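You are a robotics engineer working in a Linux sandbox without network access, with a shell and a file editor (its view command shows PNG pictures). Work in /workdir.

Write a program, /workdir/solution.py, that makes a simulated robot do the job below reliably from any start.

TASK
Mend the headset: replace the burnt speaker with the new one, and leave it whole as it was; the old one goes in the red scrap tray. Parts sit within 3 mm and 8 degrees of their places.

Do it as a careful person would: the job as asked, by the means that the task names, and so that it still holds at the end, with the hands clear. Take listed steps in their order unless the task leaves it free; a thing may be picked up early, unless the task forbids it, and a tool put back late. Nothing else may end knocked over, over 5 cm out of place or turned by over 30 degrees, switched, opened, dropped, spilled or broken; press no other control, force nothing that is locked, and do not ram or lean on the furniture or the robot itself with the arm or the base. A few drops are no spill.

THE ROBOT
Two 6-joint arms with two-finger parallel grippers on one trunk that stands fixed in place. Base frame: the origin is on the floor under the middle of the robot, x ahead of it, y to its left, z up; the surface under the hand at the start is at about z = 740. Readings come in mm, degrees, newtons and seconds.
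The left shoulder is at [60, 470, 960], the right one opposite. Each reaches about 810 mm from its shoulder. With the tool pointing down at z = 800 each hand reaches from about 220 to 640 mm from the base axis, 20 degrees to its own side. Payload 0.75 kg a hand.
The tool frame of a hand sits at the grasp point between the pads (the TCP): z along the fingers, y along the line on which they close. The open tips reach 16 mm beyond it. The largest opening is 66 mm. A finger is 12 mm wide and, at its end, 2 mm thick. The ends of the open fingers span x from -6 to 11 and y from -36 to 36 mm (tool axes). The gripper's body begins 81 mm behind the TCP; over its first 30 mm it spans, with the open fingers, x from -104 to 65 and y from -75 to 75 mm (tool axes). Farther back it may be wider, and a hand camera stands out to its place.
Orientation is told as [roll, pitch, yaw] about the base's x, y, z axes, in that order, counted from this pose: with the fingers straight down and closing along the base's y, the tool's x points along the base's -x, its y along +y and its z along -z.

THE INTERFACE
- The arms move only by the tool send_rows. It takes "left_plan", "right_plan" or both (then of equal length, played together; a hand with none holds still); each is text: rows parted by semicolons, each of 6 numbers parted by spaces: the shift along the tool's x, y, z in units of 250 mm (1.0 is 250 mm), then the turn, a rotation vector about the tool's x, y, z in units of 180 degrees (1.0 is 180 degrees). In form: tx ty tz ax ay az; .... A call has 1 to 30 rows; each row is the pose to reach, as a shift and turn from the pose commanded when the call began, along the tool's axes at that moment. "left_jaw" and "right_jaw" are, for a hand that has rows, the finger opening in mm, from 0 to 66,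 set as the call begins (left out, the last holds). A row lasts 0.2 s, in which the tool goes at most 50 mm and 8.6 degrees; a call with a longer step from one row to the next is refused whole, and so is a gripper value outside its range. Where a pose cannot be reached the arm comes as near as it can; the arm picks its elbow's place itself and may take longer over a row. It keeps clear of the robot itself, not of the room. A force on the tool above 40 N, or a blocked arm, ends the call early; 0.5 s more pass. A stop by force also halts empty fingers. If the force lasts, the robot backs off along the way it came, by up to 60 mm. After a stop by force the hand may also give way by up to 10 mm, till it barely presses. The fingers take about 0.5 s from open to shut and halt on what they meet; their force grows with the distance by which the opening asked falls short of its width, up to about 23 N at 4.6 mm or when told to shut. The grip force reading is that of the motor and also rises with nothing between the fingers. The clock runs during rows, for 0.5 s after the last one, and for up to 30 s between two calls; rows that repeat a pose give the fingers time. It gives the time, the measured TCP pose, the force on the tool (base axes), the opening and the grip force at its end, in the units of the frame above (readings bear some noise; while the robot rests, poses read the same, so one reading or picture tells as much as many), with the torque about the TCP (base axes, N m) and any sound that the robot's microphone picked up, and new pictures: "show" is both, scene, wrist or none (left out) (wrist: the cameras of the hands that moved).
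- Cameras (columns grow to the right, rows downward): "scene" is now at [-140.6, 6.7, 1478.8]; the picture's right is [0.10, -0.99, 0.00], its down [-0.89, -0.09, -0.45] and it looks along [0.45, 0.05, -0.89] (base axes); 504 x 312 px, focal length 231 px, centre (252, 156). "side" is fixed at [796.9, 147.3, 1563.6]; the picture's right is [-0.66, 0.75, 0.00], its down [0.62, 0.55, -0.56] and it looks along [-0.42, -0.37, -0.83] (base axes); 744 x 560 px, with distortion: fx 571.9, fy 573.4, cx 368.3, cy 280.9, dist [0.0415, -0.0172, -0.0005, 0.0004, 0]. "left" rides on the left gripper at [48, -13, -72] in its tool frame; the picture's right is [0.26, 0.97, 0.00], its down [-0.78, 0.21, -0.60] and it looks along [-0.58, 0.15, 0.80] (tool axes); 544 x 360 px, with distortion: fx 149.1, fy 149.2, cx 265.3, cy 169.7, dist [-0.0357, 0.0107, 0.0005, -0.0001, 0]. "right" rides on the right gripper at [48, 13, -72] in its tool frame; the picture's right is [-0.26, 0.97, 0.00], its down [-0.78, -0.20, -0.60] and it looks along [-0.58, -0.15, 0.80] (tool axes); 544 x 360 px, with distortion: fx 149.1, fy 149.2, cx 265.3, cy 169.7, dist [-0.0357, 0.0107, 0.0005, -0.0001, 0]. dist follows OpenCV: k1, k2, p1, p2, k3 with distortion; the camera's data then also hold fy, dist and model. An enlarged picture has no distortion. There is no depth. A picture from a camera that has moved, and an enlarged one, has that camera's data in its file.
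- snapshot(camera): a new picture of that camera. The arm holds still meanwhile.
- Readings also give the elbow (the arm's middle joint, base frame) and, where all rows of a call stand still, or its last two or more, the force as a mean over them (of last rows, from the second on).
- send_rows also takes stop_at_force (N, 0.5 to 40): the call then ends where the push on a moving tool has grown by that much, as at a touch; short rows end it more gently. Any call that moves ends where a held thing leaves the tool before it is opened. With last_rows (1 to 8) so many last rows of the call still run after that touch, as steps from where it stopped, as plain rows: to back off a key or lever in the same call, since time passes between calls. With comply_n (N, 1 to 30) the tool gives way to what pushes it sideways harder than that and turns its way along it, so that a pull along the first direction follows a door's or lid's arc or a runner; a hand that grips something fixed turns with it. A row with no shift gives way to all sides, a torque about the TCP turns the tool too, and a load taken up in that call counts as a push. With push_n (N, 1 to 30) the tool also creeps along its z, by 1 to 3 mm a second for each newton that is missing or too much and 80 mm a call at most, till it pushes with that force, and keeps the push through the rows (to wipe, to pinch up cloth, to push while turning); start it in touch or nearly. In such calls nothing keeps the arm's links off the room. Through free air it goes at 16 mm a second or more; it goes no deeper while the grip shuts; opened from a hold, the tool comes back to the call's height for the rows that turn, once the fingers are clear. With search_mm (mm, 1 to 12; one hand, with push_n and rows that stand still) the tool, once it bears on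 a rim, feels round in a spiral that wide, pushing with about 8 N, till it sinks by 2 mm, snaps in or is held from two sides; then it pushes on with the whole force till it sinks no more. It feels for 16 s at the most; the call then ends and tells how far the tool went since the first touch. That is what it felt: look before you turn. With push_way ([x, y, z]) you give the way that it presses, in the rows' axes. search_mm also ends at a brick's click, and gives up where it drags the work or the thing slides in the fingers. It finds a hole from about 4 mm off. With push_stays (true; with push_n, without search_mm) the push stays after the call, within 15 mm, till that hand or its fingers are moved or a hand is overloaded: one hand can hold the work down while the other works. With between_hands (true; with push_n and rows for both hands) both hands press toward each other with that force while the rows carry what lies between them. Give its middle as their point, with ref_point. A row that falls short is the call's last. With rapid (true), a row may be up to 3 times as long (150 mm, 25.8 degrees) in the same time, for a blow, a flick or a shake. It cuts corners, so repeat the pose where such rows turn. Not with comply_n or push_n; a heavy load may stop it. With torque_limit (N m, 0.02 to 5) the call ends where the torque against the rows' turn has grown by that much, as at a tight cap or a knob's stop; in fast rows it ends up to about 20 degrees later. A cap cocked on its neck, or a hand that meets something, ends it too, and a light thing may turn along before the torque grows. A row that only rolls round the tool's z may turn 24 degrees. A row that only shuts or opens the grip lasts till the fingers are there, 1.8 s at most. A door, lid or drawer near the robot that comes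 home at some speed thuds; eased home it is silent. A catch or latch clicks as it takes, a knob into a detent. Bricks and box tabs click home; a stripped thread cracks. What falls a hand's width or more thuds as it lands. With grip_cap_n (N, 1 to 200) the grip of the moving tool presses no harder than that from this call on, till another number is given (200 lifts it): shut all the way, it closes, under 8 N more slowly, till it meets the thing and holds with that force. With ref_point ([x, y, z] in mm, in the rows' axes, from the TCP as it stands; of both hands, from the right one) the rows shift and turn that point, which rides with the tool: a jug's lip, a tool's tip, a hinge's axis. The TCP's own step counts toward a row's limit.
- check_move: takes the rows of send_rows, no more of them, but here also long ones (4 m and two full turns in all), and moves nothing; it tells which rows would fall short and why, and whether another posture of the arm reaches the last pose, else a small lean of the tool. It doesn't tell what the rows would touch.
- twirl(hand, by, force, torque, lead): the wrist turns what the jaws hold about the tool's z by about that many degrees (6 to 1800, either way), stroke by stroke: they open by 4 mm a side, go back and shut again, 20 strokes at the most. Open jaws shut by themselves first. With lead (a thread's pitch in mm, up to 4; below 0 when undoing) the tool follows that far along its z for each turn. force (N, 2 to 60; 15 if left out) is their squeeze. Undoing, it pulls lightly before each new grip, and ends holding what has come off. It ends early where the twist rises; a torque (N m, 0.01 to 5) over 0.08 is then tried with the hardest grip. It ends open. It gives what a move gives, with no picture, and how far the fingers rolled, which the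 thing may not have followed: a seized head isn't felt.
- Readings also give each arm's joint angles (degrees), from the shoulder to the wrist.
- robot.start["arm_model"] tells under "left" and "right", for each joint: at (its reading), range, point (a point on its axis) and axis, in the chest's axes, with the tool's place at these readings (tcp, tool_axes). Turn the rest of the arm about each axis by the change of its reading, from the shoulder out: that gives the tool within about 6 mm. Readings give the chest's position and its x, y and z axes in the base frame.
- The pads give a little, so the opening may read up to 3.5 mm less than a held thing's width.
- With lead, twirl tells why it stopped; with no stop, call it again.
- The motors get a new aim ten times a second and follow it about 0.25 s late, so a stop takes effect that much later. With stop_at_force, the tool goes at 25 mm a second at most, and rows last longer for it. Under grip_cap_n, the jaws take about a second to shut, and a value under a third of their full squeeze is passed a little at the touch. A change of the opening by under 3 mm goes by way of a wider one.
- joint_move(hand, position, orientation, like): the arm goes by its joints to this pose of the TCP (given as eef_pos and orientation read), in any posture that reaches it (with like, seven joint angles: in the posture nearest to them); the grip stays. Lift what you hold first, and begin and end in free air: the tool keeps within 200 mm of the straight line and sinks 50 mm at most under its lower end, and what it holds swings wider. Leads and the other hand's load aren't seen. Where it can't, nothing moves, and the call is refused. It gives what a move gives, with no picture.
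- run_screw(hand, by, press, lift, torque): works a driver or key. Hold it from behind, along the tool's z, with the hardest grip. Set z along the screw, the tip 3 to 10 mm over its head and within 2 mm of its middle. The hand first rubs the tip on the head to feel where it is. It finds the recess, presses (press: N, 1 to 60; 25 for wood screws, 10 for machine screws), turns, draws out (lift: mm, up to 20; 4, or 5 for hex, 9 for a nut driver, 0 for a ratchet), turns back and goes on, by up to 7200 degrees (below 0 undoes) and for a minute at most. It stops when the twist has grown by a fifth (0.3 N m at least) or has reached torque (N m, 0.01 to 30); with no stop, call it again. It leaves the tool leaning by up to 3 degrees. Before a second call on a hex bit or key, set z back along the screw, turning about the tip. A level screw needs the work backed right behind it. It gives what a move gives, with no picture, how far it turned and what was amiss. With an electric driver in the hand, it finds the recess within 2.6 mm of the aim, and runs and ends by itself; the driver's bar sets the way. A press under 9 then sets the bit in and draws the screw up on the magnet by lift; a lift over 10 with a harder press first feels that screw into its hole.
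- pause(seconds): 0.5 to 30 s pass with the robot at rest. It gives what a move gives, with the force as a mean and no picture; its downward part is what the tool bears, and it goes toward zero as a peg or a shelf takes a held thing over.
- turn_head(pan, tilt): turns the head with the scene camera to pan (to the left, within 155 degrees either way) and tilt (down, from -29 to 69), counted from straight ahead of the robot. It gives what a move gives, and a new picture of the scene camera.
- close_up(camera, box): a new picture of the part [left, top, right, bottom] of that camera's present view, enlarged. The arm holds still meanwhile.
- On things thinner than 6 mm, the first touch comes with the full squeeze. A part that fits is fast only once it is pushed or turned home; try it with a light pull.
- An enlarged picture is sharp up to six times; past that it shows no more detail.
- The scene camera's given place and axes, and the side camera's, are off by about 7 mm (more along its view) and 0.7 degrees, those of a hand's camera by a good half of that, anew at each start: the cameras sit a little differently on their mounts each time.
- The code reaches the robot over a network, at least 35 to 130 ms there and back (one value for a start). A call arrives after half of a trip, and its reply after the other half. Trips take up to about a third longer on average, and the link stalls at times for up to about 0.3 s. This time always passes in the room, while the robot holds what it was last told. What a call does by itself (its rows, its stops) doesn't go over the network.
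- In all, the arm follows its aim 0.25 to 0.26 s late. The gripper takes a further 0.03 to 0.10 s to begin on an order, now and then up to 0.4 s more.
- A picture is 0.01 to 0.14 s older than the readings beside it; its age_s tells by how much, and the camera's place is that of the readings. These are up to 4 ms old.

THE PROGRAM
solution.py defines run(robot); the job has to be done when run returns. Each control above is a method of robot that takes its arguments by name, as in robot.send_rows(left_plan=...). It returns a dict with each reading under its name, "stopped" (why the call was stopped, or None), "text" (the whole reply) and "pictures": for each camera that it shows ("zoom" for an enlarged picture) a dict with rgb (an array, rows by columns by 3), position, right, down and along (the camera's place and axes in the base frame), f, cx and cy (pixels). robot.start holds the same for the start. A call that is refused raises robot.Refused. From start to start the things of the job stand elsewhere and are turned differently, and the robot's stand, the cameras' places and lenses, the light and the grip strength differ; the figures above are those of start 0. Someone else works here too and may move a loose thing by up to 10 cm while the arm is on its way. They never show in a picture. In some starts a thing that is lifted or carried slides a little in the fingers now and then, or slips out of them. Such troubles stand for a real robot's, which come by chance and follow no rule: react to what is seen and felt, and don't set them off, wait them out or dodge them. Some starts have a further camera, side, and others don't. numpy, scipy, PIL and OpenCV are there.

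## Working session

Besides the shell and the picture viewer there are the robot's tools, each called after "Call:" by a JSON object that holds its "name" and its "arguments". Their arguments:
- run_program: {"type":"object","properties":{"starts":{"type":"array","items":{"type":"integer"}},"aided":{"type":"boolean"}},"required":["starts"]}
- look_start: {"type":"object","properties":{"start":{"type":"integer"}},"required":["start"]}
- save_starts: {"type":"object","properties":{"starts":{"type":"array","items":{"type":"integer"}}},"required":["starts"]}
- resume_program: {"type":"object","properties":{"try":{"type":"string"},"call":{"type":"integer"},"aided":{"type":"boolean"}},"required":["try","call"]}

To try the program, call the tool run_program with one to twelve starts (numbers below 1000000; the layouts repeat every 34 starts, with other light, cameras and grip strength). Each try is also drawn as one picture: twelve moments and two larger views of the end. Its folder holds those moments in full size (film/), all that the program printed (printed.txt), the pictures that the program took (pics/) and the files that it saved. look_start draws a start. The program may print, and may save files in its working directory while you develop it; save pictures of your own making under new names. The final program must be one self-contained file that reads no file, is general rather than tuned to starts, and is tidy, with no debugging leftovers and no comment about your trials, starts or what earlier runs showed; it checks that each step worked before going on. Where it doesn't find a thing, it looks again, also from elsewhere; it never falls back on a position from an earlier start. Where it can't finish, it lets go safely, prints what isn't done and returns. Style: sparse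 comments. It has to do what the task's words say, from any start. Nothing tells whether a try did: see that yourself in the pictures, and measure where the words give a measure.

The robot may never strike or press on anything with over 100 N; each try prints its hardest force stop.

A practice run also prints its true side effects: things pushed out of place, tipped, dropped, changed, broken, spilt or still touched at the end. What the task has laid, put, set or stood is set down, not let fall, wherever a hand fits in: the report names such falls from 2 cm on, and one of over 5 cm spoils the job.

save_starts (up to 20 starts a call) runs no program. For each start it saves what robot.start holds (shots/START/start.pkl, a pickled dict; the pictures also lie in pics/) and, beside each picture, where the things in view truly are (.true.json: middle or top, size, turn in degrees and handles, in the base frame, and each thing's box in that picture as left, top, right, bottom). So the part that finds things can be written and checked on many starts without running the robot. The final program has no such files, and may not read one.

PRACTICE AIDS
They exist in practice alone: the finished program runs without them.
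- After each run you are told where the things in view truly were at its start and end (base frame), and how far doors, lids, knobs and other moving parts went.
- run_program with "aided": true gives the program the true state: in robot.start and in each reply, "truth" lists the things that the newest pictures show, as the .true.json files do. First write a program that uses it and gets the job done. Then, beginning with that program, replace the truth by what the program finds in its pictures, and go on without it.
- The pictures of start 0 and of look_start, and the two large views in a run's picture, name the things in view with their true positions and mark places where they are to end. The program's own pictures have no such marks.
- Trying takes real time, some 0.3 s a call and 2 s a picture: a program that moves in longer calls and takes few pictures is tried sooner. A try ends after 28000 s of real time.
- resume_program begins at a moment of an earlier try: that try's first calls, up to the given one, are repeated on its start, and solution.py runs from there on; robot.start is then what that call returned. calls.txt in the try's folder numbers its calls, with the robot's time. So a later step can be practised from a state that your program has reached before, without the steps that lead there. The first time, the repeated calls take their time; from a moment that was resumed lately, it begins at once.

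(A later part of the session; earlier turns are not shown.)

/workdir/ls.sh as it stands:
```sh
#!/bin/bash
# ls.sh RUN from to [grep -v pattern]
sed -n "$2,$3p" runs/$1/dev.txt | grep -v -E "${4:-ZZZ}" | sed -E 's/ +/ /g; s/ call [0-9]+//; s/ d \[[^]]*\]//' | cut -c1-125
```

```bash
cd /workdir; python3 ev.py 051 | cut -c1-420; n=$(grep -n "CARRY new" runs/051_start168/dev.txt | cut -d: -f1); ./ls.sh 051_start168 $n $((n+62)) "zoom|search" | cut -c1-118
```

```text
## start115 pin@445*(nogive:492 Lost:494)
## start136 pin@427*(nogive:490 Lost:492 nogive:565 Lost:567 eased:631) new@814(refused:829 refused:831 refused:833 refused:836 refused:838 refused:840 refused:843 refused:845 refused:847 refused:850 refused:852 refused:854 refused:857 ..) pin@1389*(FORCE:1424 SLIP:1428 Lost:1430 FORCE:1465) screen@1645(nogive:1707 press:1711 nogive:1739)
## start151 pin@431*(nogive:477 Lost:479)
## start159 new@737(refused:752 stop:754 stop:756 stop:758 stop:761 stop:763 stop:765 stop:768 stop:770 stop:772 stop:775 stop:777 stop:779 ..)
## start161 pad@11*(nogive:55 Lost:57) pin@172*(nogive:218 Lost:220) pin@562*(nogive:621 Lost:623 nogive:672 Lost:674) plate@768(Lost:780)
## start162 pad@11*(nogive:55 Lost:57) pin@466*(nogive:525 Lost:527 locate:565) new@839(refused:855 stop:857 stop:859 refused:862 stop:864 stop:866 stop:868 stop:870 stop:872 stop:874 stop:876 stop:878 stop:880 ..)
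## start164 pin@450*(nogive:498 Lost:500) gasket@847(unseated:969) gasket@970(unseated:1049) gasket@1051(inspect:1092) pin@1271*(nogive:1394 press:1398)
## start165 screen@77***(SLIP:102 Lost:106 locate:110) pin@529*(nogive:589 Lost:591) pin@1279*(nogive:1361 press:1365)
## start166 pad@14*(nogive:58 Lost:60) pin@176*(nogive:222 Lost:224) pin@557*(nogive:604 Lost:606)
## start168 pin@438*(nogive:484 Lost:486) new@744(refused:769 refused:771 Lost:774 locate:777 refused:801 refused:803 Lost:806 locate:809 refused:833 refused:835 Lost:838 locate:841 refused:866 ..)
## start170 pin@255*(nogive:310 Lost:312) pin@547*(nogive:610 Lost:612 eased:688) plate@747(Lost:802 locate:805) plate@1133(Lost:1145 locate:1148 Lost:1169 locate:1172) pin@1448*(Lost:1496) pin@1592*(again:1731)
## start181 pin@131*(nogive:199 Lost:201 again:302 again:379) pin@645*(nogive:702 Lost:704 nogive:751 Lost:753)
 443.7 === CARRY new speaker
 443.7 PICK ['new speaker']
 443.7 plan right cost 3.5 yaw 160 lean -7 off [-0.8 0.1 2.0] goal [-1.1 -0.9 772.3]
 445.1 r go [67.2 -257.0 804.9] miss [1.1 0.1 2.1] 
 446.3 r go [-31.9 -187.7 804.9] miss [0.6 3.1 2.9] 
 447.6 r go [-130.3 -150.6 804.9] miss [-0.8 2.3 4.0] 
 448.5 r go [-130.3 -150.6 786.6] miss [0.6 1.0 0.7] 
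 450.0 grip 51 -> 50.6
 450.0 look #89 1.00 jump [-2.1 -4.6 -1.2]
 450.0 match SPEAKER [-128.6 -156.4 751.5] t[-0.6 -35.1] y0.9 q0.86
 450.0 measure True [-128.6 -156.4 751.5] t[-0.6 -35.1] y0.9 TRUE [-127 -155 752] t34 y58.0
 450.0 plan right cost 3.7 yaw -180 lean -19 off [-1.2 0.0 1.8] goal [-1.1 -0.9 772.3]
 452.0 r go [-130.9 -149.4 792.2] miss [0.0 2.3 3.2] 
 452.8 r go [-130.9 -149.4 792.2] miss [-0.3 0.7 0.1] 
 452.8 look #91 0.97 jump [1.0 -0.6 0.3]
 452.8 match SPEAKER [-128.7 -156.9 751.7] t[-0.5 -34.8] y0.9 q0.84
 452.8 measure True [-128.7 -156.9 751.7] t[-0.5 -34.8] y0.9 TRUE [-127 -155 752] t34 y58.0
 452.8 CLOSE_IN
 454.4 r go [-130.5 -153.0 783.4] miss [-0.1 1.7 0.6] 
 455.2 r glide [0.5 -3.8 -6.6] miss [0.2 -0.7 -0.1] at [-130.0 -155.8 777.3] 
 456.1 r glide [0.1 -1.1 -4.9] miss [-0.6 -0.2 -0.2] at [-130.5 -157.1 772.1] 
 457.0 r glide [0.0 0.0 -2.7] miss [-0.1 0.0 -0.2] at [-130.5 -157.0 769.2] 
 457.8 r glide [0.0 0.0 -2.6] miss [0.2 -0.4 -0.0] at [-130.4 -157.4 766.6] 
 457.8 REFUSED joint_move it found no way there; nothing moved
 458.8 r glide [0.0 0.0 -2.6] miss [0.3 -0.4 1.4] at [-130.1 -157.9 765.4] 
 458.8 REFUSED joint_move it found no way there; nothing moved
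 459.7 r glide [0.0 0.0 -2.4] miss [-0.1 -0.1 2.2] at [-130.2 -158.0 765.2] 
 459.7 lowered, short 11.7
 459.7 raised Lost a part is not in the fingers, or not where it was thought to be
 461.6 r go [-130.2 -158.0 835.0] miss [0.2 1.4 3.0] 
 463.2 grip 66 -> 65.7
 463.2 LOCATE ['new speaker']
 464.7 r go [-138.8 -150.9 835.0] miss [0.3 0.3 -0.1] 
 466.2 r go [-154.0 -133.9 835.0] miss [0.2 -0.4 -0.5] 
 466.2 look #93 0.91 jump [2.0 2.3 0.8]
 466.2 match SPEAKER [-128.9 -156.1 753.2] t[-0.0 -33.7] y0.9 q0.79
 466.2 hunt ('SPEAKER', '[-128.9 -156.1 753.2] t[-0.0 -33.7] y0.9 TRUE [-127 -155 752] t34 y58.0')
 466.2 PICK ['new speaker']
 466.2 plan right cost 3.8 yaw -180 lean -18 off [-1.2 0.0 1.8] goal [-1.1 -0.9 772.3]
 469.1 r go [-136.1 -146.7 811.4] miss [0.1 1.1 -0.3] 
 470.5 r go [-131.2 -149.1 793.7] miss [0.6 0.6 0.2] 
 472.3 grip 51 -> 50.7
 472.3 look #95 0.96 jump [-0.3 -1.6 -0.7]
 472.3 match SPEAKER [-128.6 -157.0 751.7] t[-0.3 -34.7] y1.0 q0.83
 472.3 measure True [-128.6 -157.0 751.7] t[-0.3 -34.7] y1.0 TRUE [-127 -155 752] t34 y58.0
 472.3 CLOSE_IN
 474.0 r go [-130.9 -150.0 792.4] miss [-1.4 -2.1 -2.2] 
 474.9 r go [-130.5 -153.2 783.4] miss [0.2 1.3 1.2] 
 475.8 r glide [0.1 -3.4 -7.2] miss [-0.5 -0.3 -0.7] at [-130.6 -155.5 776.7] 
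 476.6 r glide [0.7 -1.5 -4.3] miss [-0.0 0.3 0.3] at [-129.9 -156.7 772.6] 
 477.5 r glide [0.0 0.0 -2.7] miss [0.2 -0.5 -0.2] at [-129.7 -157.3 769.7] 
 478.3 r glide [0.0 0.0 -2.7] miss [0.3 -0.1 0.2] at [-129.4 -157.4 767.2] 
 478.3 REFUSED joint_move it found no way there; nothing moved
 479.2 r glide [0.0 0.0 -2.7] miss [-0.2 -0.3 0.7] at [-129.6 -157.7 765.2] 
 479.2 REFUSED joint_move it found no way there; nothing moved
 480.2 r glide [0.0 0.0 -2.9] miss [-0.0 -0.1 2.7] at [-129.6 -157.8 765.0] 
 480.2 lowered, short 11.4
 480.2 raised Lost a part is not in the fingers, or not where it was thought to be
```

```bash
cd /workdir && wc -l src/*.py
```

```text
  259 src/a_base.py
  125 src/b_board.py
  288 src/c_hand.py
  203 src/d_parts.py
  124 src/e_plan.py
  914 src/f_job.py
 1913 total
```

```bash
cd /workdir && cat src/a_base.py src/c_hand.py
```

```text
"""Mend a headset: open the dead cup, swap its speaker and build the cup up again.

All places are in the board's frame (mm): the origin lies under the middle of the dead cup, x points to the
headband and z is the height over the floor. The hand cameras tell where the fingers truly are in that frame.
"""
import collections
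import contextlib
import copy
import itertools
import time

import cv2
import numpy as np
from scipy.ndimage import gaussian_filter1d
from scipy.spatial.transform import Rotation

UP = np.array([0., 0., 1.])
DOWN = np.diag([-1., 1., -1.])
BOARD_Z = 751.
TABLE_Z = 740.
BOARD_RGB = np.array([90., 129., 150.])
Pose = collections.namedtuple('Pose', 'p R')
HERE = Pose(np.zeros(3), np.eye(3))


class Trouble(Exception):
    pass


# ---------------------------------------------------------------- geometry

def vec(*v):
    return np.array(v, float)


def norm(v):
    return float(np.linalg.norm(v))


def unit(v):
    return v / (np.linalg.norm(v, axis=-1, keepdims=True) + 1e-12)


def rot(degrees):
    return cv2.Rodrigues(np.radians(np.asarray(degrees, float)))[0]


def rotvec(R):
    return Rotation.from_matrix(R).as_rotvec(degrees=True)


def heading(angle):
    return vec(np.cos(np.radians(angle)), np.sin(np.radians(angle)), 0)


def bearing(v):
    return float(np.degrees(np.arctan2(v[1], v[0])))


def wrap(angle, period=360.):
    return (angle + period / 2) % period - period / 2


def angle_between(a, b):
    return float(np.degrees(np.arctan2(norm(np.cross(a, b)), a @ b)))


def swing(a, b):
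    """The least rotation that takes direction a to direction b."""
    return rot(unit(np.cross(a, b)) * angle_between(a, b))


def level(R):
    """The tilt that this orientation has, and the yaw that is left."""
    tilt = swing(UP, R[:, 2])
    return tilt, bearing((tilt.T @ R)[:, 0])


def compose(a, b):
    return Pose(a.p + a.R @ b.p, a.R @ b.R)


def inverse(a):
    return Pose(-a.R.T @ a.p, a.R.T)


def shifted(pose, step):
    return Pose(pose.p + pose.R @ step, pose.R)


def tool(yaw, lean=0.):
    """Fingers down, the camera looking toward yaw, the tips leaning that way by lean."""
    return rot([0, 0, yaw]) @ rot([0, -lean, 0]) @ DOWN


def orthonormal(M):
    u, _, v = np.linalg.svd(np.asarray(M, float))
    return u @ v


def jacobian(fun, x, step=1e-3):
    r = fun(x)
    return r, np.stack([(fun(x + d) - r) / step for d in np.eye(len(x)) * step], -1)


def robust_fit(fun, x, mean, info, scale, sigma=1., rounds=5):
    """Gauss-Newton with Cauchy weights and a Gaussian prior; gives the estimate and its information."""
    for _ in range(rounds):
        r, J = jacobian(fun, x)
        w = 1 / (1 + (r / scale) ** 2) / sigma ** 2
        H = J.T * w @ J + info
        x = x - np.linalg.solve(H, J.T * w @ r + info @ (x - mean))
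    return x, H


# ---------------------------------------------------------------- pictures

class View:
    """A picture with its camera; p and R place the camera in whatever frame is in use."""

    def __init__(self, pic, gain=None):
        rgb = np.asarray(pic['rgb'])[..., :3].astype(np.float32)
        if gain is None:
            board = rgb[is_board(rgb)]
            gain = BOARD_RGB / np.median(board, 0) if len(board) > 2000 else np.ones(3)
        self.gain, self.rgb = gain, rgb * np.float32(gain)
        self.size = vec(self.rgb.shape[1], self.rgb.shape[0])
        self.f = vec(pic['f'], pic.get('fy', pic['f']))
        self.c = vec(pic['cx'], pic['cy'])
        self.dist = np.array(pic.get('dist', np.zeros(5)), float)
        self.p = np.array(pic['position'], float)
        self.R = orthonormal(np.transpose([pic['right'], pic['down'], pic['along']]))
        self.free = np.ones(self.rgb.shape[:2], np.float32)
        self.blurred = {}

    def tones(self, blur):
        if blur not in self.blurred:
            self.blurred[blur] = np.log((cv2.GaussianBlur(self.rgb, (0, 0), blur) if blur else self.rgb) + 20)
        return self.blurred[blur]

    def scale(self, P):
        """Pixels per millimetre there."""
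        return self.f[0] / max((P - self.p) @ self.R[:, 2], 30)

    def at(self, p, R):
        other = copy.copy(self)
        other.p, other.R = p, R
        return other

    def within(self, pose):
        return self.at(pose.R.T @ (self.p - pose.p), pose.R.T @ self.R)

    def pixel(self, c):
        depth = np.maximum(c[..., 2], np.hypot(c[..., 0], c[..., 1]) / 3 + 1e-6)
        x, y = c[..., 0] / depth, c[..., 1] / depth
        k1, k2, p1, p2, k3 = self.dist
        r = x * x + y * y
        g = 1 + r * (k1 + r * (k2 + r * k3))
        u = x * g + 2 * p1 * x * y + p2 * (r + 2 * x * x)
        v = y * g + p1 * (r + 2 * y * y) + 2 * p2 * x * y
        return np.stack([u, v], -1) * self.f + self.c

    def project(self, P):
        return self.pixel((P - self.p) @ self.R)

    def rays(self, uv):
        K = np.array([[self.f[0], 0, self.c[0]], [0, self.f[1], self.c[1]], [0, 0, 1]])
        xy = cv2.undistortPoints(np.array(uv, float).reshape(-1, 1, 2), K, self.dist).reshape(-1, 2)
        return unit(np.c_[xy, np.ones(len(xy))] @ self.R.T)

    def on_plane(self, uv, z):
        d = self.rays(uv)
        return self.p + d * ((z - self.p[2]) / d[:, 2])[:, None]

    def shows(self, uv):
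        return (sample(self.free, uv) > .99) & (uv > 3).all(-1) & (uv < self.size - 4).all(-1)

    def box(self, P):
        """The part of the picture to enlarge for these points."""
        uv = self.project(P)
        half = np.clip(((np.ptp(uv, axis=0) / 2 + 3) / self.size).max(), 1 / 12, .5) * self.size
        middle = np.clip((uv.min(0) + uv.max(0)) / 2, half, self.size - half)
        return [int(round(v)) for v in np.r_[middle - half, middle + half]]

    def cover(self, points, margin=2):
        """Mark the outline of these points as hidden."""
        hull = cv2.convexHull(self.project(points).round().astype(np.int32))
        cv2.fillConvexPoly(self.free, hull, 0)
        cv2.polylines(self.free, [hull], True, 0, 2 * margin + 1)

    def normals(self, edges):
        uv = self.project(edges[:, 0])
        along = self.project(edges[:, 0] + .1 * edges[:, 1]) - uv
        out = self.project(edges[:, 0] + .1 * edges[:, 2]) - uv
        n = unit(np.c_[along[:, 1], -along[:, 0]])
        return uv, n * np.where((n * out).sum(1) < 0, -1, 1)[:, None]


def sample(image, uv):
    xy = np.asarray(uv, np.float32).reshape(-1, 2)
    grid = np.resize(xy, (len(xy) // 1024 + 1, min(len(xy) + 1, 1024), 2))
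    out = cv2.remap(image, grid, None, cv2.INTER_LINEAR, borderMode=cv2.BORDER_REPLICATE)
    return out.reshape((-1,) + image.shape[2:])[:len(xy)].reshape(np.shape(uv)[:-1] + image.shape[2:])


def contrast(drop, tints):
    """A drop in colour along each edge's tint; without a tint any change counts."""
    return np.where(tints.any(-1), (drop * tints).sum(-1), np.sqrt((drop * drop).mean(-1)))


def find_steps(image, uv, n, span, blur=1., tints=None):
    """Where the image drops most along each normal, and by how much."""
    t = np.arange(-span - 3 * blur, span + 3 * blur + .01, .5)
    across = np.c_[-n[:, 1], n[:, 0]]
    line = uv[:, None] + n[:, None] * t[None, :, None]
    profile = sum(sample(image, line + k * across[:, None]) for k in (-1, 0, 1)) / 3
    drop = -gaussian_filter1d(profile, 2 * blur, axis=1, order=1, mode='nearest') * 5 * blur
    if tints is not None:
        drop = contrast(drop, tints[:, None])
    peak = np.zeros_like(drop)
    peak[:, 1:-1] = drop[:, 1:-1] * ((drop[:, 1:-1] >= drop[:, :-2]) & (drop[:, 1:-1] > drop[:, 2:]))
    peak = peak.clip(0) * (abs(t) <= span)
    k = (peak * np.exp(-.5 * (t / span) ** 2)).argmax(1).clip(1, len(t) - 2)
    i = np.arange(len(k))
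    a, b, c = drop[i, k - 1], drop[i, k], drop[i, k + 1]
    shift = t[k] + (.25 * (a - c) / np.minimum(a - 2 * b + c, -1e-6)).clip(-.5, .5)
    return uv + n * shift[:, None], peak[i, k]


# Edges are arrays [point, direction along, direction out of the side where the image is higher].

def segment(a, b, out, count):
    a, b = vec(*a), vec(*b)
    t = (np.arange(count)[:, None] + .5) / count
    return np.stack(np.broadcast_arrays(a + (b - a) * t, unit(b - a), vec(*out)), 1)


def rectangle(middle, size, yaw, counts, sign=1):
    R, parts = rot([0, 0, yaw]), []
    for k, count in enumerate(counts):
        out, along = R[:, k], R[:, 1 - k] * (size[1 - k] / 2 - 2)
        for s in (-1, 1):
            mid = vec(*middle) + s * out * size[k] / 2
            parts.append(segment(mid - along, mid + along, sign * s * out, count))
    return np.concatenate(parts)


def circle(middle, radius, count, sign=1):
    a = np.arange(count) * 2 * np.pi / count
    u = np.c_[np.cos(a), np.sin(a), 0 * a]
    return np.stack([u * radius + middle, np.cross(UP, u), sign * u], 1)


def blueness(rgb):
    return rgb[..., 2] - rgb[..., 0]


def is_board(rgb):
    return (blueness(rgb) > .22 * rgb[..., 2]) & (rgb[..., 2] > 40) & (rgb[..., 1] > rgb[..., 0])


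# ---------------------------------------------------------------- the arms

JOINTS = [0, 1, 3, 4, 5, 6]
SAG = vec(0, 1.27, .43, 0, .04, .03)
PLAY = vec(.12, .93, .38, .12, .17, .1)
STILL = vec(.04, .05, .1, .12, .12, .15)
STIFFNESS = vec(43, 265, 227, 78, 37, 10.4)
TIP = vec(4.2, 0, 16)
ARM, WRIST = 606., 216.
PICTURE_AGE = .25
AGREED = .55
ARM_DOUBT, BOARD_DOUBT = vec(.3, .3, .5, .5, .5, .5, 1, 1, 1), vec(1.5, .3, .5, .5, .5, .5, 12, 12, 1)
FINGER = [np.array(hull, float) for hull in (
    [(4.9, 0, 0), (-4.9, 0, 0), (4.9, 2, 0), (-4.9, 2, 0), (15, 26, -53), (16, 5, -54), (-25, 5, -56), (-24, 26, -54)],
    [(15, 6, -52), (15, 24, -53), (21, 5, -61), (23, 27, -61), (23, 6, -68), (23, 27, -70), (-28, 5, -59),
     (-23, 14, -103)],
    [(17, 11, -73), (17, 23, -65), (-23, 11, -72), (24, 5, -93), (7, 39, -93), (-25, 4, -96), (-25, 4, -59)])]


def on_finger(points, side, gap):
    return np.array(points, float) * (1, side, 1) + (0, side * gap / 2, 0)


def finger_edges(gap, camera_y):
    parts = []
    for s in (-1, 1):
        a, b, c, d, e = on_finger([(5.31, 2.91, -2), (8.94, 10.7, -20), (4.88, 0, 0), (-4.85, 0, 0), (-12, 1.9, -20)],
                                  s, gap)
        parts.append(segment(a, b, (1, s, .3), 20))
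        if gap / 2 - s * camera_y > 8:
            parts += [segment(c, d, (0, -s, 0), 12)[2:-2], segment(d, e, (0, -s, 0), 20)[2:]]
    return np.concatenate(parts)


class Hand:
    """An arm with soft, sticky joints. Its poses are those of the point between the fingertips."""

    def __init__(self, robot, side):
        self.robot, self.side = robot, side
        start = robot.start
        model = start['arm_model'][side]
        self.zero = np.array(model['at'])[JOINTS]
        self.points = np.array(model['point'])[JOINTS] + start['chest position']
        self.axes = unit(np.array(model['axis'])[JOINTS])
        self.limits = np.array(model['range'])[JOINTS]
        self.tcp = np.array(model['tcp']) + start['chest position'], orthonormal(np.transpose(model['tool_axes']))
        self.board = HERE
        self.error = np.zeros(9)
        self.cov = np.diag(vec(1.5, 1.5, 2.5, 2.5, 3, 2.5, 10, 10, 6) ** 2)
        # A joint rests at its command plus its sag, less its play in the way it last moved.
        self.sag = SAG
        self.heard, self.out, self.known, self.dropped = '', True, False, False
        self.read(start)
        p, R, _ = self.chain(self.q)
        self.lens = View(start['pictures'][side])
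        self.told_places, self.told_axes = [R.T @ (self.lens.p - p)], R.T @ self.lens.R
        self.mount, self.gain = (self.told_places[0] - TIP, self.told_axes), self.lens.gain
        self.command = self.landed = self.q_seen = self.q

    def chain(self, q):
        R, t, axes, points = np.eye(3), np.zeros(3), [], []
        for axis, point, angle in zip(self.axes, self.points, q - self.zero):
            axes.append(R @ axis)
            points.append(R @ point + t)
            turn = rot(axis * angle)
            t, R = t + R @ (point - turn @ point), R @ turn
        p = R @ self.tcp[0] + t
        J = np.r_[np.radians(np.cross(axes, p - np.array(points))).T, np.transpose(axes)]
        return p, R @ self.tcp[1], J

    def read(self, reply):
        self.reply, self.fresh = reply, True
        self.dropped |= 'left the tool' in (reply.get('stopped') or '')
        self.gap = reply[self.side + '_finger_gap']
        self.heard += ' '.join(line for line in reply.get('text', '').split('\n') if line.startswith('heard'))
        q = np.array(reply[self.side + '_joint angles'])[JOINTS]
        R = Rotation.from_euler('xyz', reply[self.side + '_orientation'], degrees=True).as_matrix() @ DOWN
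        self.sense(q, reply[self.side + '_eef_pos'], R)

    def sense(self, q, p, R):
        p0, R0, J = self.chain(q)
        self.q = q + np.linalg.solve(J.T @ J + 1e-3 * np.eye(6), J.T @ np.r_[p - p0, rotvec(R @ R0.T)])

    def pose(self, q=None, error=None):
        error = self.error if error is None else error
        p, R, _ = self.chain((self.q if q is None else q) + error[:6])
        origin, axes = self.board
        return Pose(axes.T @ (p + R @ TIP + error[6:] - origin), axes.T @ R)

    def shoulder(self):
        origin, axes = self.board
        return axes.T @ (self.points[1] - origin)

    def solve(self, p, R):
        """The joint readings at which the fingertips are there, or None."""
        origin, axes = self.board
        R = axes @ R
        p = axes @ p + origin - self.error[6:] - R @ TIP
        for q in (self.q + self.error[:6], vec(*self.zero[:5], 0)):
            for _ in range(40):
                p0, R0, J = self.chain(q)
                miss = np.r_[p - p0, rotvec(R @ R0.T)]
                if abs(miss).max() < 1e-3:
                    q = wrap(q - self.error[:6])
                    inside = (q > self.limits[:, 0] + 3).all() and (q < self.limits[:, 1] - 3).all()
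                    if inside and q[2] > 17 and abs(q[3]) < 100 and q[4] > 10:
                        return q
                    break
                step = np.linalg.solve(J.T @ J + 1e-4 * np.eye(6), J.T @ miss)
                q = q + step * min(1, 15 / abs(step).max())
                q[2] = max(q[2], 13 + self.error[2])
        return None

    def reach(self, p, R):
        """Like solve, but the tool may lean a little toward or away from the shoulder to get there."""
        across = np.cross(unit((p - self.shoulder()) * (1, 1, 0)), UP)
        for lean in (0, 2, -2, 4, -4, 7, -7, 11, -11, 16, -16, 22):
            q = self.solve(p, rot(lean * across) @ R)
            if q is not None:
                return q
        raise Trouble('the %s arm cannot reach %s' % (self.side, p.round()))

    def drive(self, command):
        p, R, _ = self.chain(command)
        angles = Rotation.from_matrix(R @ DOWN).as_euler('xyz', degrees=True)
        try:
            reply = self.robot.joint_move(hand=self.side, position=p.tolist(), orientation=angles.tolist(),
                                          like=np.insert(command, 2, 0).tolist())
        except self.robot.Refused:
            p0, R0, _ = self.chain(self.command)
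            row = np.r_[R0.T @ (p - p0) / 250, rotvec(R0.T @ R) / 180]
            count = int(max(norm(row[:3]) / .1, norm(row[3:]) / .04)) + 1
            if count > 30:
                raise Trouble('the %s arm finds no way' % self.side)
            reply = self.rows(np.outer(np.arange(1, count + 1) / count, row))
        self.read(reply)
        self.command, self.landed = self.q - self.sag if reply['stopped'] else command, self.q

    def rows(self, rows, **options):
        options[self.side + '_plan'] = '; '.join(' '.join('%.6f' % v for v in row) for row in rows)
        return self.robot.send_rows(**options)

    def grip(self, gap, force=None, rows=4):
        options = {self.side + '_jaw': float(np.clip(gap, 0, 66))}
        if force:
            options['grip_cap_n'] = force
        self.read(self.rows(np.zeros((rows, 6)), **options))
        self.dropped = False

    def go(self, p, R, force=None, straight=False):
        """Move the fingertips there, leading each joint by its lag.

        With a force (on the fingertips, upward) the joints' yield to it is made up for; without, the lag is learnt.
        A straight move first takes up the joints' play.
        """
        q, start = self.reach(p, R), self.q
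        way = np.sign(q - start) * (abs(q - start) > STILL)
        lead = way * PLAY - self.sag
        if force:
            J = self.chain(q + self.error[:6])[2]
            lead = lead - J[2] * force * np.degrees(1) ** 2 / 1000 / STIFFNESS
        if straight and abs(start + lead - self.command)[:3].max() > .6:
            self.drive(start + lead - .2 * way * PLAY)
        self.drive(q + lead)
        if force is None and not self.reply['stopped'] and abs(q - start).max() < 8:
            self.sag = self.sag + .15 * (self.q - q).clip(-.5, .5) * (abs(self.q - start) > .2)
        return self.pose().p - p

    def glide(self, step, loaded=False):
        """Shift the command but keep its turn, since a new turn jolts the fingertips by a millimetre or two."""
        command = self.command
        p, R = self.pose(command).p + step, self.chain(command)[1]
        for _ in range(4):
            _, R0, J = self.chain(command)
            miss = np.r_[self.board.R @ (p - self.pose(command).p), rotvec(R @ R0.T)]
            command = command + np.linalg.solve(J, miss)
        # The shoulder has the most play, which is taken up if it is not leading already.
        way = np.sign(command[1] - self.command[1])
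        slack = PLAY[1] - way * (self.command + self.sag - self.landed)[1]
        command[1] += way * slack * (slack > .65 and not loaded)
        self.drive(command)

    def give(self):
        """How far the fingertips are pushed aside for each millimetre that they are pushed up."""
        J = self.board.R.T @ self.chain(self.q + self.error[:6])[2][:3]
        shift = J @ (J[2] / STIFFNESS)
        return shift / shift[2] - UP

    def slant(self, p, R):
        """A way up from this pose along which every joint keeps its direction, and so follows without play."""
        outward, q = unit((p - self.shoulder()) * (1, 1, 0)), self.solve(p, R)
        J = self.chain((self.q if q is None else q) + self.error[:6])[2]
        up, out = (np.linalg.solve(J, np.r_[self.board.R @ way, 0, 0, 0])[1] for way in (UP, outward))
        return UP + min(.25, .3 * abs(up / out)) * outward + .25 * np.cross(UP, outward)

    def picture(self, box=None):
        """A picture in the frame of the fingertips."""
        if self.fresh:
            time.sleep(PICTURE_AGE)
        if box is None:
            reply = self.robot.snapshot(camera=self.side)
        else:
            reply = self.robot.close_up(camera=self.side, box=[int(round(v)) for v in box])
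        view = View(reply['pictures'][self.side]) if box is None else View(reply['pictures']['zoom'], self.gain)
        self.gain = view.gain
        # The camera's told place is a reading of the arm too, once its offset from the noisy others is known.
        R = view.R @ self.told_axes.T
        if self.fresh:
            self.told_places.append(R.T @ (view.p - self.chain(self.q)[0]))
        self.sense(self.q, view.p - R @ np.median(self.told_places, 0), R)
        if self.fresh:
            self.landed, self.fresh = self.q, False
        view.p, view.R = self.mount
        for side in (-1, 1):
            for hull in FINGER:
                view.cover(on_finger(hull, side, self.gap))
        if box is None:
            view.free[int(.88 * view.size[1]):] = 0
        return view

    def calibrate(self):
        """Find the camera's place from the outline of the fingers."""
        middle = self.lens.at(*self.mount).project(vec(0, 0, -8))
        shots = []
        for gap in (18, 40, 66):
            self.grip(gap)
            shots.append((self.picture(np.r_[middle - (105, 65), middle + (105, 75)]), self.gap))
        p0, R0 = self.mount
        grid = np.stack(np.meshgrid(*[np.arange(-16, 16.1, 1.6)] * 3), -1).reshape(-1, 3)
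        score = 0
        for view, gap in shots:
            dark = cv2.GaussianBlur(-np.log(view.rgb.max(2) + 20), (0, 0), 3)
            edges = finger_edges(gap, p0[1])[::2]
            n = view.normals(edges)[1]
            uv = view.project(edges[None, :, 0] - grid[:, None])
            score = score + (sample(dark, uv - 4 * n) - sample(dark, uv + 4 * n)).clip(-1, .6).sum(1)
        x = np.r_[grid[score.argmax()], 0, 0, 0]
        for span in (8, 5, 3, 2):
            pairs = []
            for view, gap in shots:
                edges = finger_edges(gap, p0[1] + x[1])
                uv, n = view.at(p0 + x[:3], rot(x[3:]) @ R0).normals(edges)
                seen, drop = find_steps(-view.rgb.mean(2), uv, n, span)
                ok = (drop > 12) & (uv > 3).all(1) & (uv < view.size - 4).all(1)
                pairs.append((view, edges[ok, 0], seen[ok], n[ok]))

            def miss(y):
                return np.concatenate([((view.at(p0 + y[:3], rot(y[3:]) @ R0).project(P) - seen) * n).sum(1)
                                       for view, P, seen, n in pairs])
            x, _ = robust_fit(miss, x, 0 * x, np.diag(vec(8, 8, 8, .35, .35, .35) ** -2), span / 4)
        self.mount = p0 + x[:3], rot(x[3:]) @ R0
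        return (abs(miss(x)) < .6).sum() > 150

    def in_board(self, view, error=None):
        p, R = self.pose(error=error)
        return view.at(p + R @ self.mount[0], R @ self.mount[1])

    def look(self, blocks, load=None):
        """Take a picture and correct the hand's pose by the board in it; gives the view in the board's frame."""
        view = self.picture()
        if load is not None:
            view.cover(load)
        way = abs(self.q - self.q_seen)
        drift = np.r_[.05 + .1 * np.minimum(way, 1) + .008 * way, [.15 + .02 * way[:3].max()] * 3]
        self.cov, self.q_seen = self.cov + np.diag(drift ** 2), self.q.copy()

        def place(x):
            return self.in_board(view, x)

        def share(x, H, agree):
            return agree / max(len(board_edges(place(x), blocks)), 30 if self.known else 150)
        found = fit_board(place, blocks, self.error, self.error, np.linalg.inv(self.cov), (7, 4, 2.5, 2))
        # If little agrees, the arm may be farther off than thought, or the board may have moved.
        for doubt, least in ((ARM_DOUBT, 20), (BOARD_DOUBT, 55)):
            if share(*found) < .78 or not self.known:
                other = search_board(place, blocks, self.error, self.cov + np.diag(doubt ** 2))
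                if other[2] > max(1.15 * found[2], least) and share(*other) > .7:
                    found = other
        self.agree = share(*found)
        if self.agree > AGREED:
            self.error, self.cov, self.known = found[0], np.linalg.inv(found[1]), True
        return place(self.error)

    def zoom(self, P):
        """An enlarged picture of these points, in the board's frame."""
        return self.in_board(self.picture(self.in_board(self.lens).box(P)))
```

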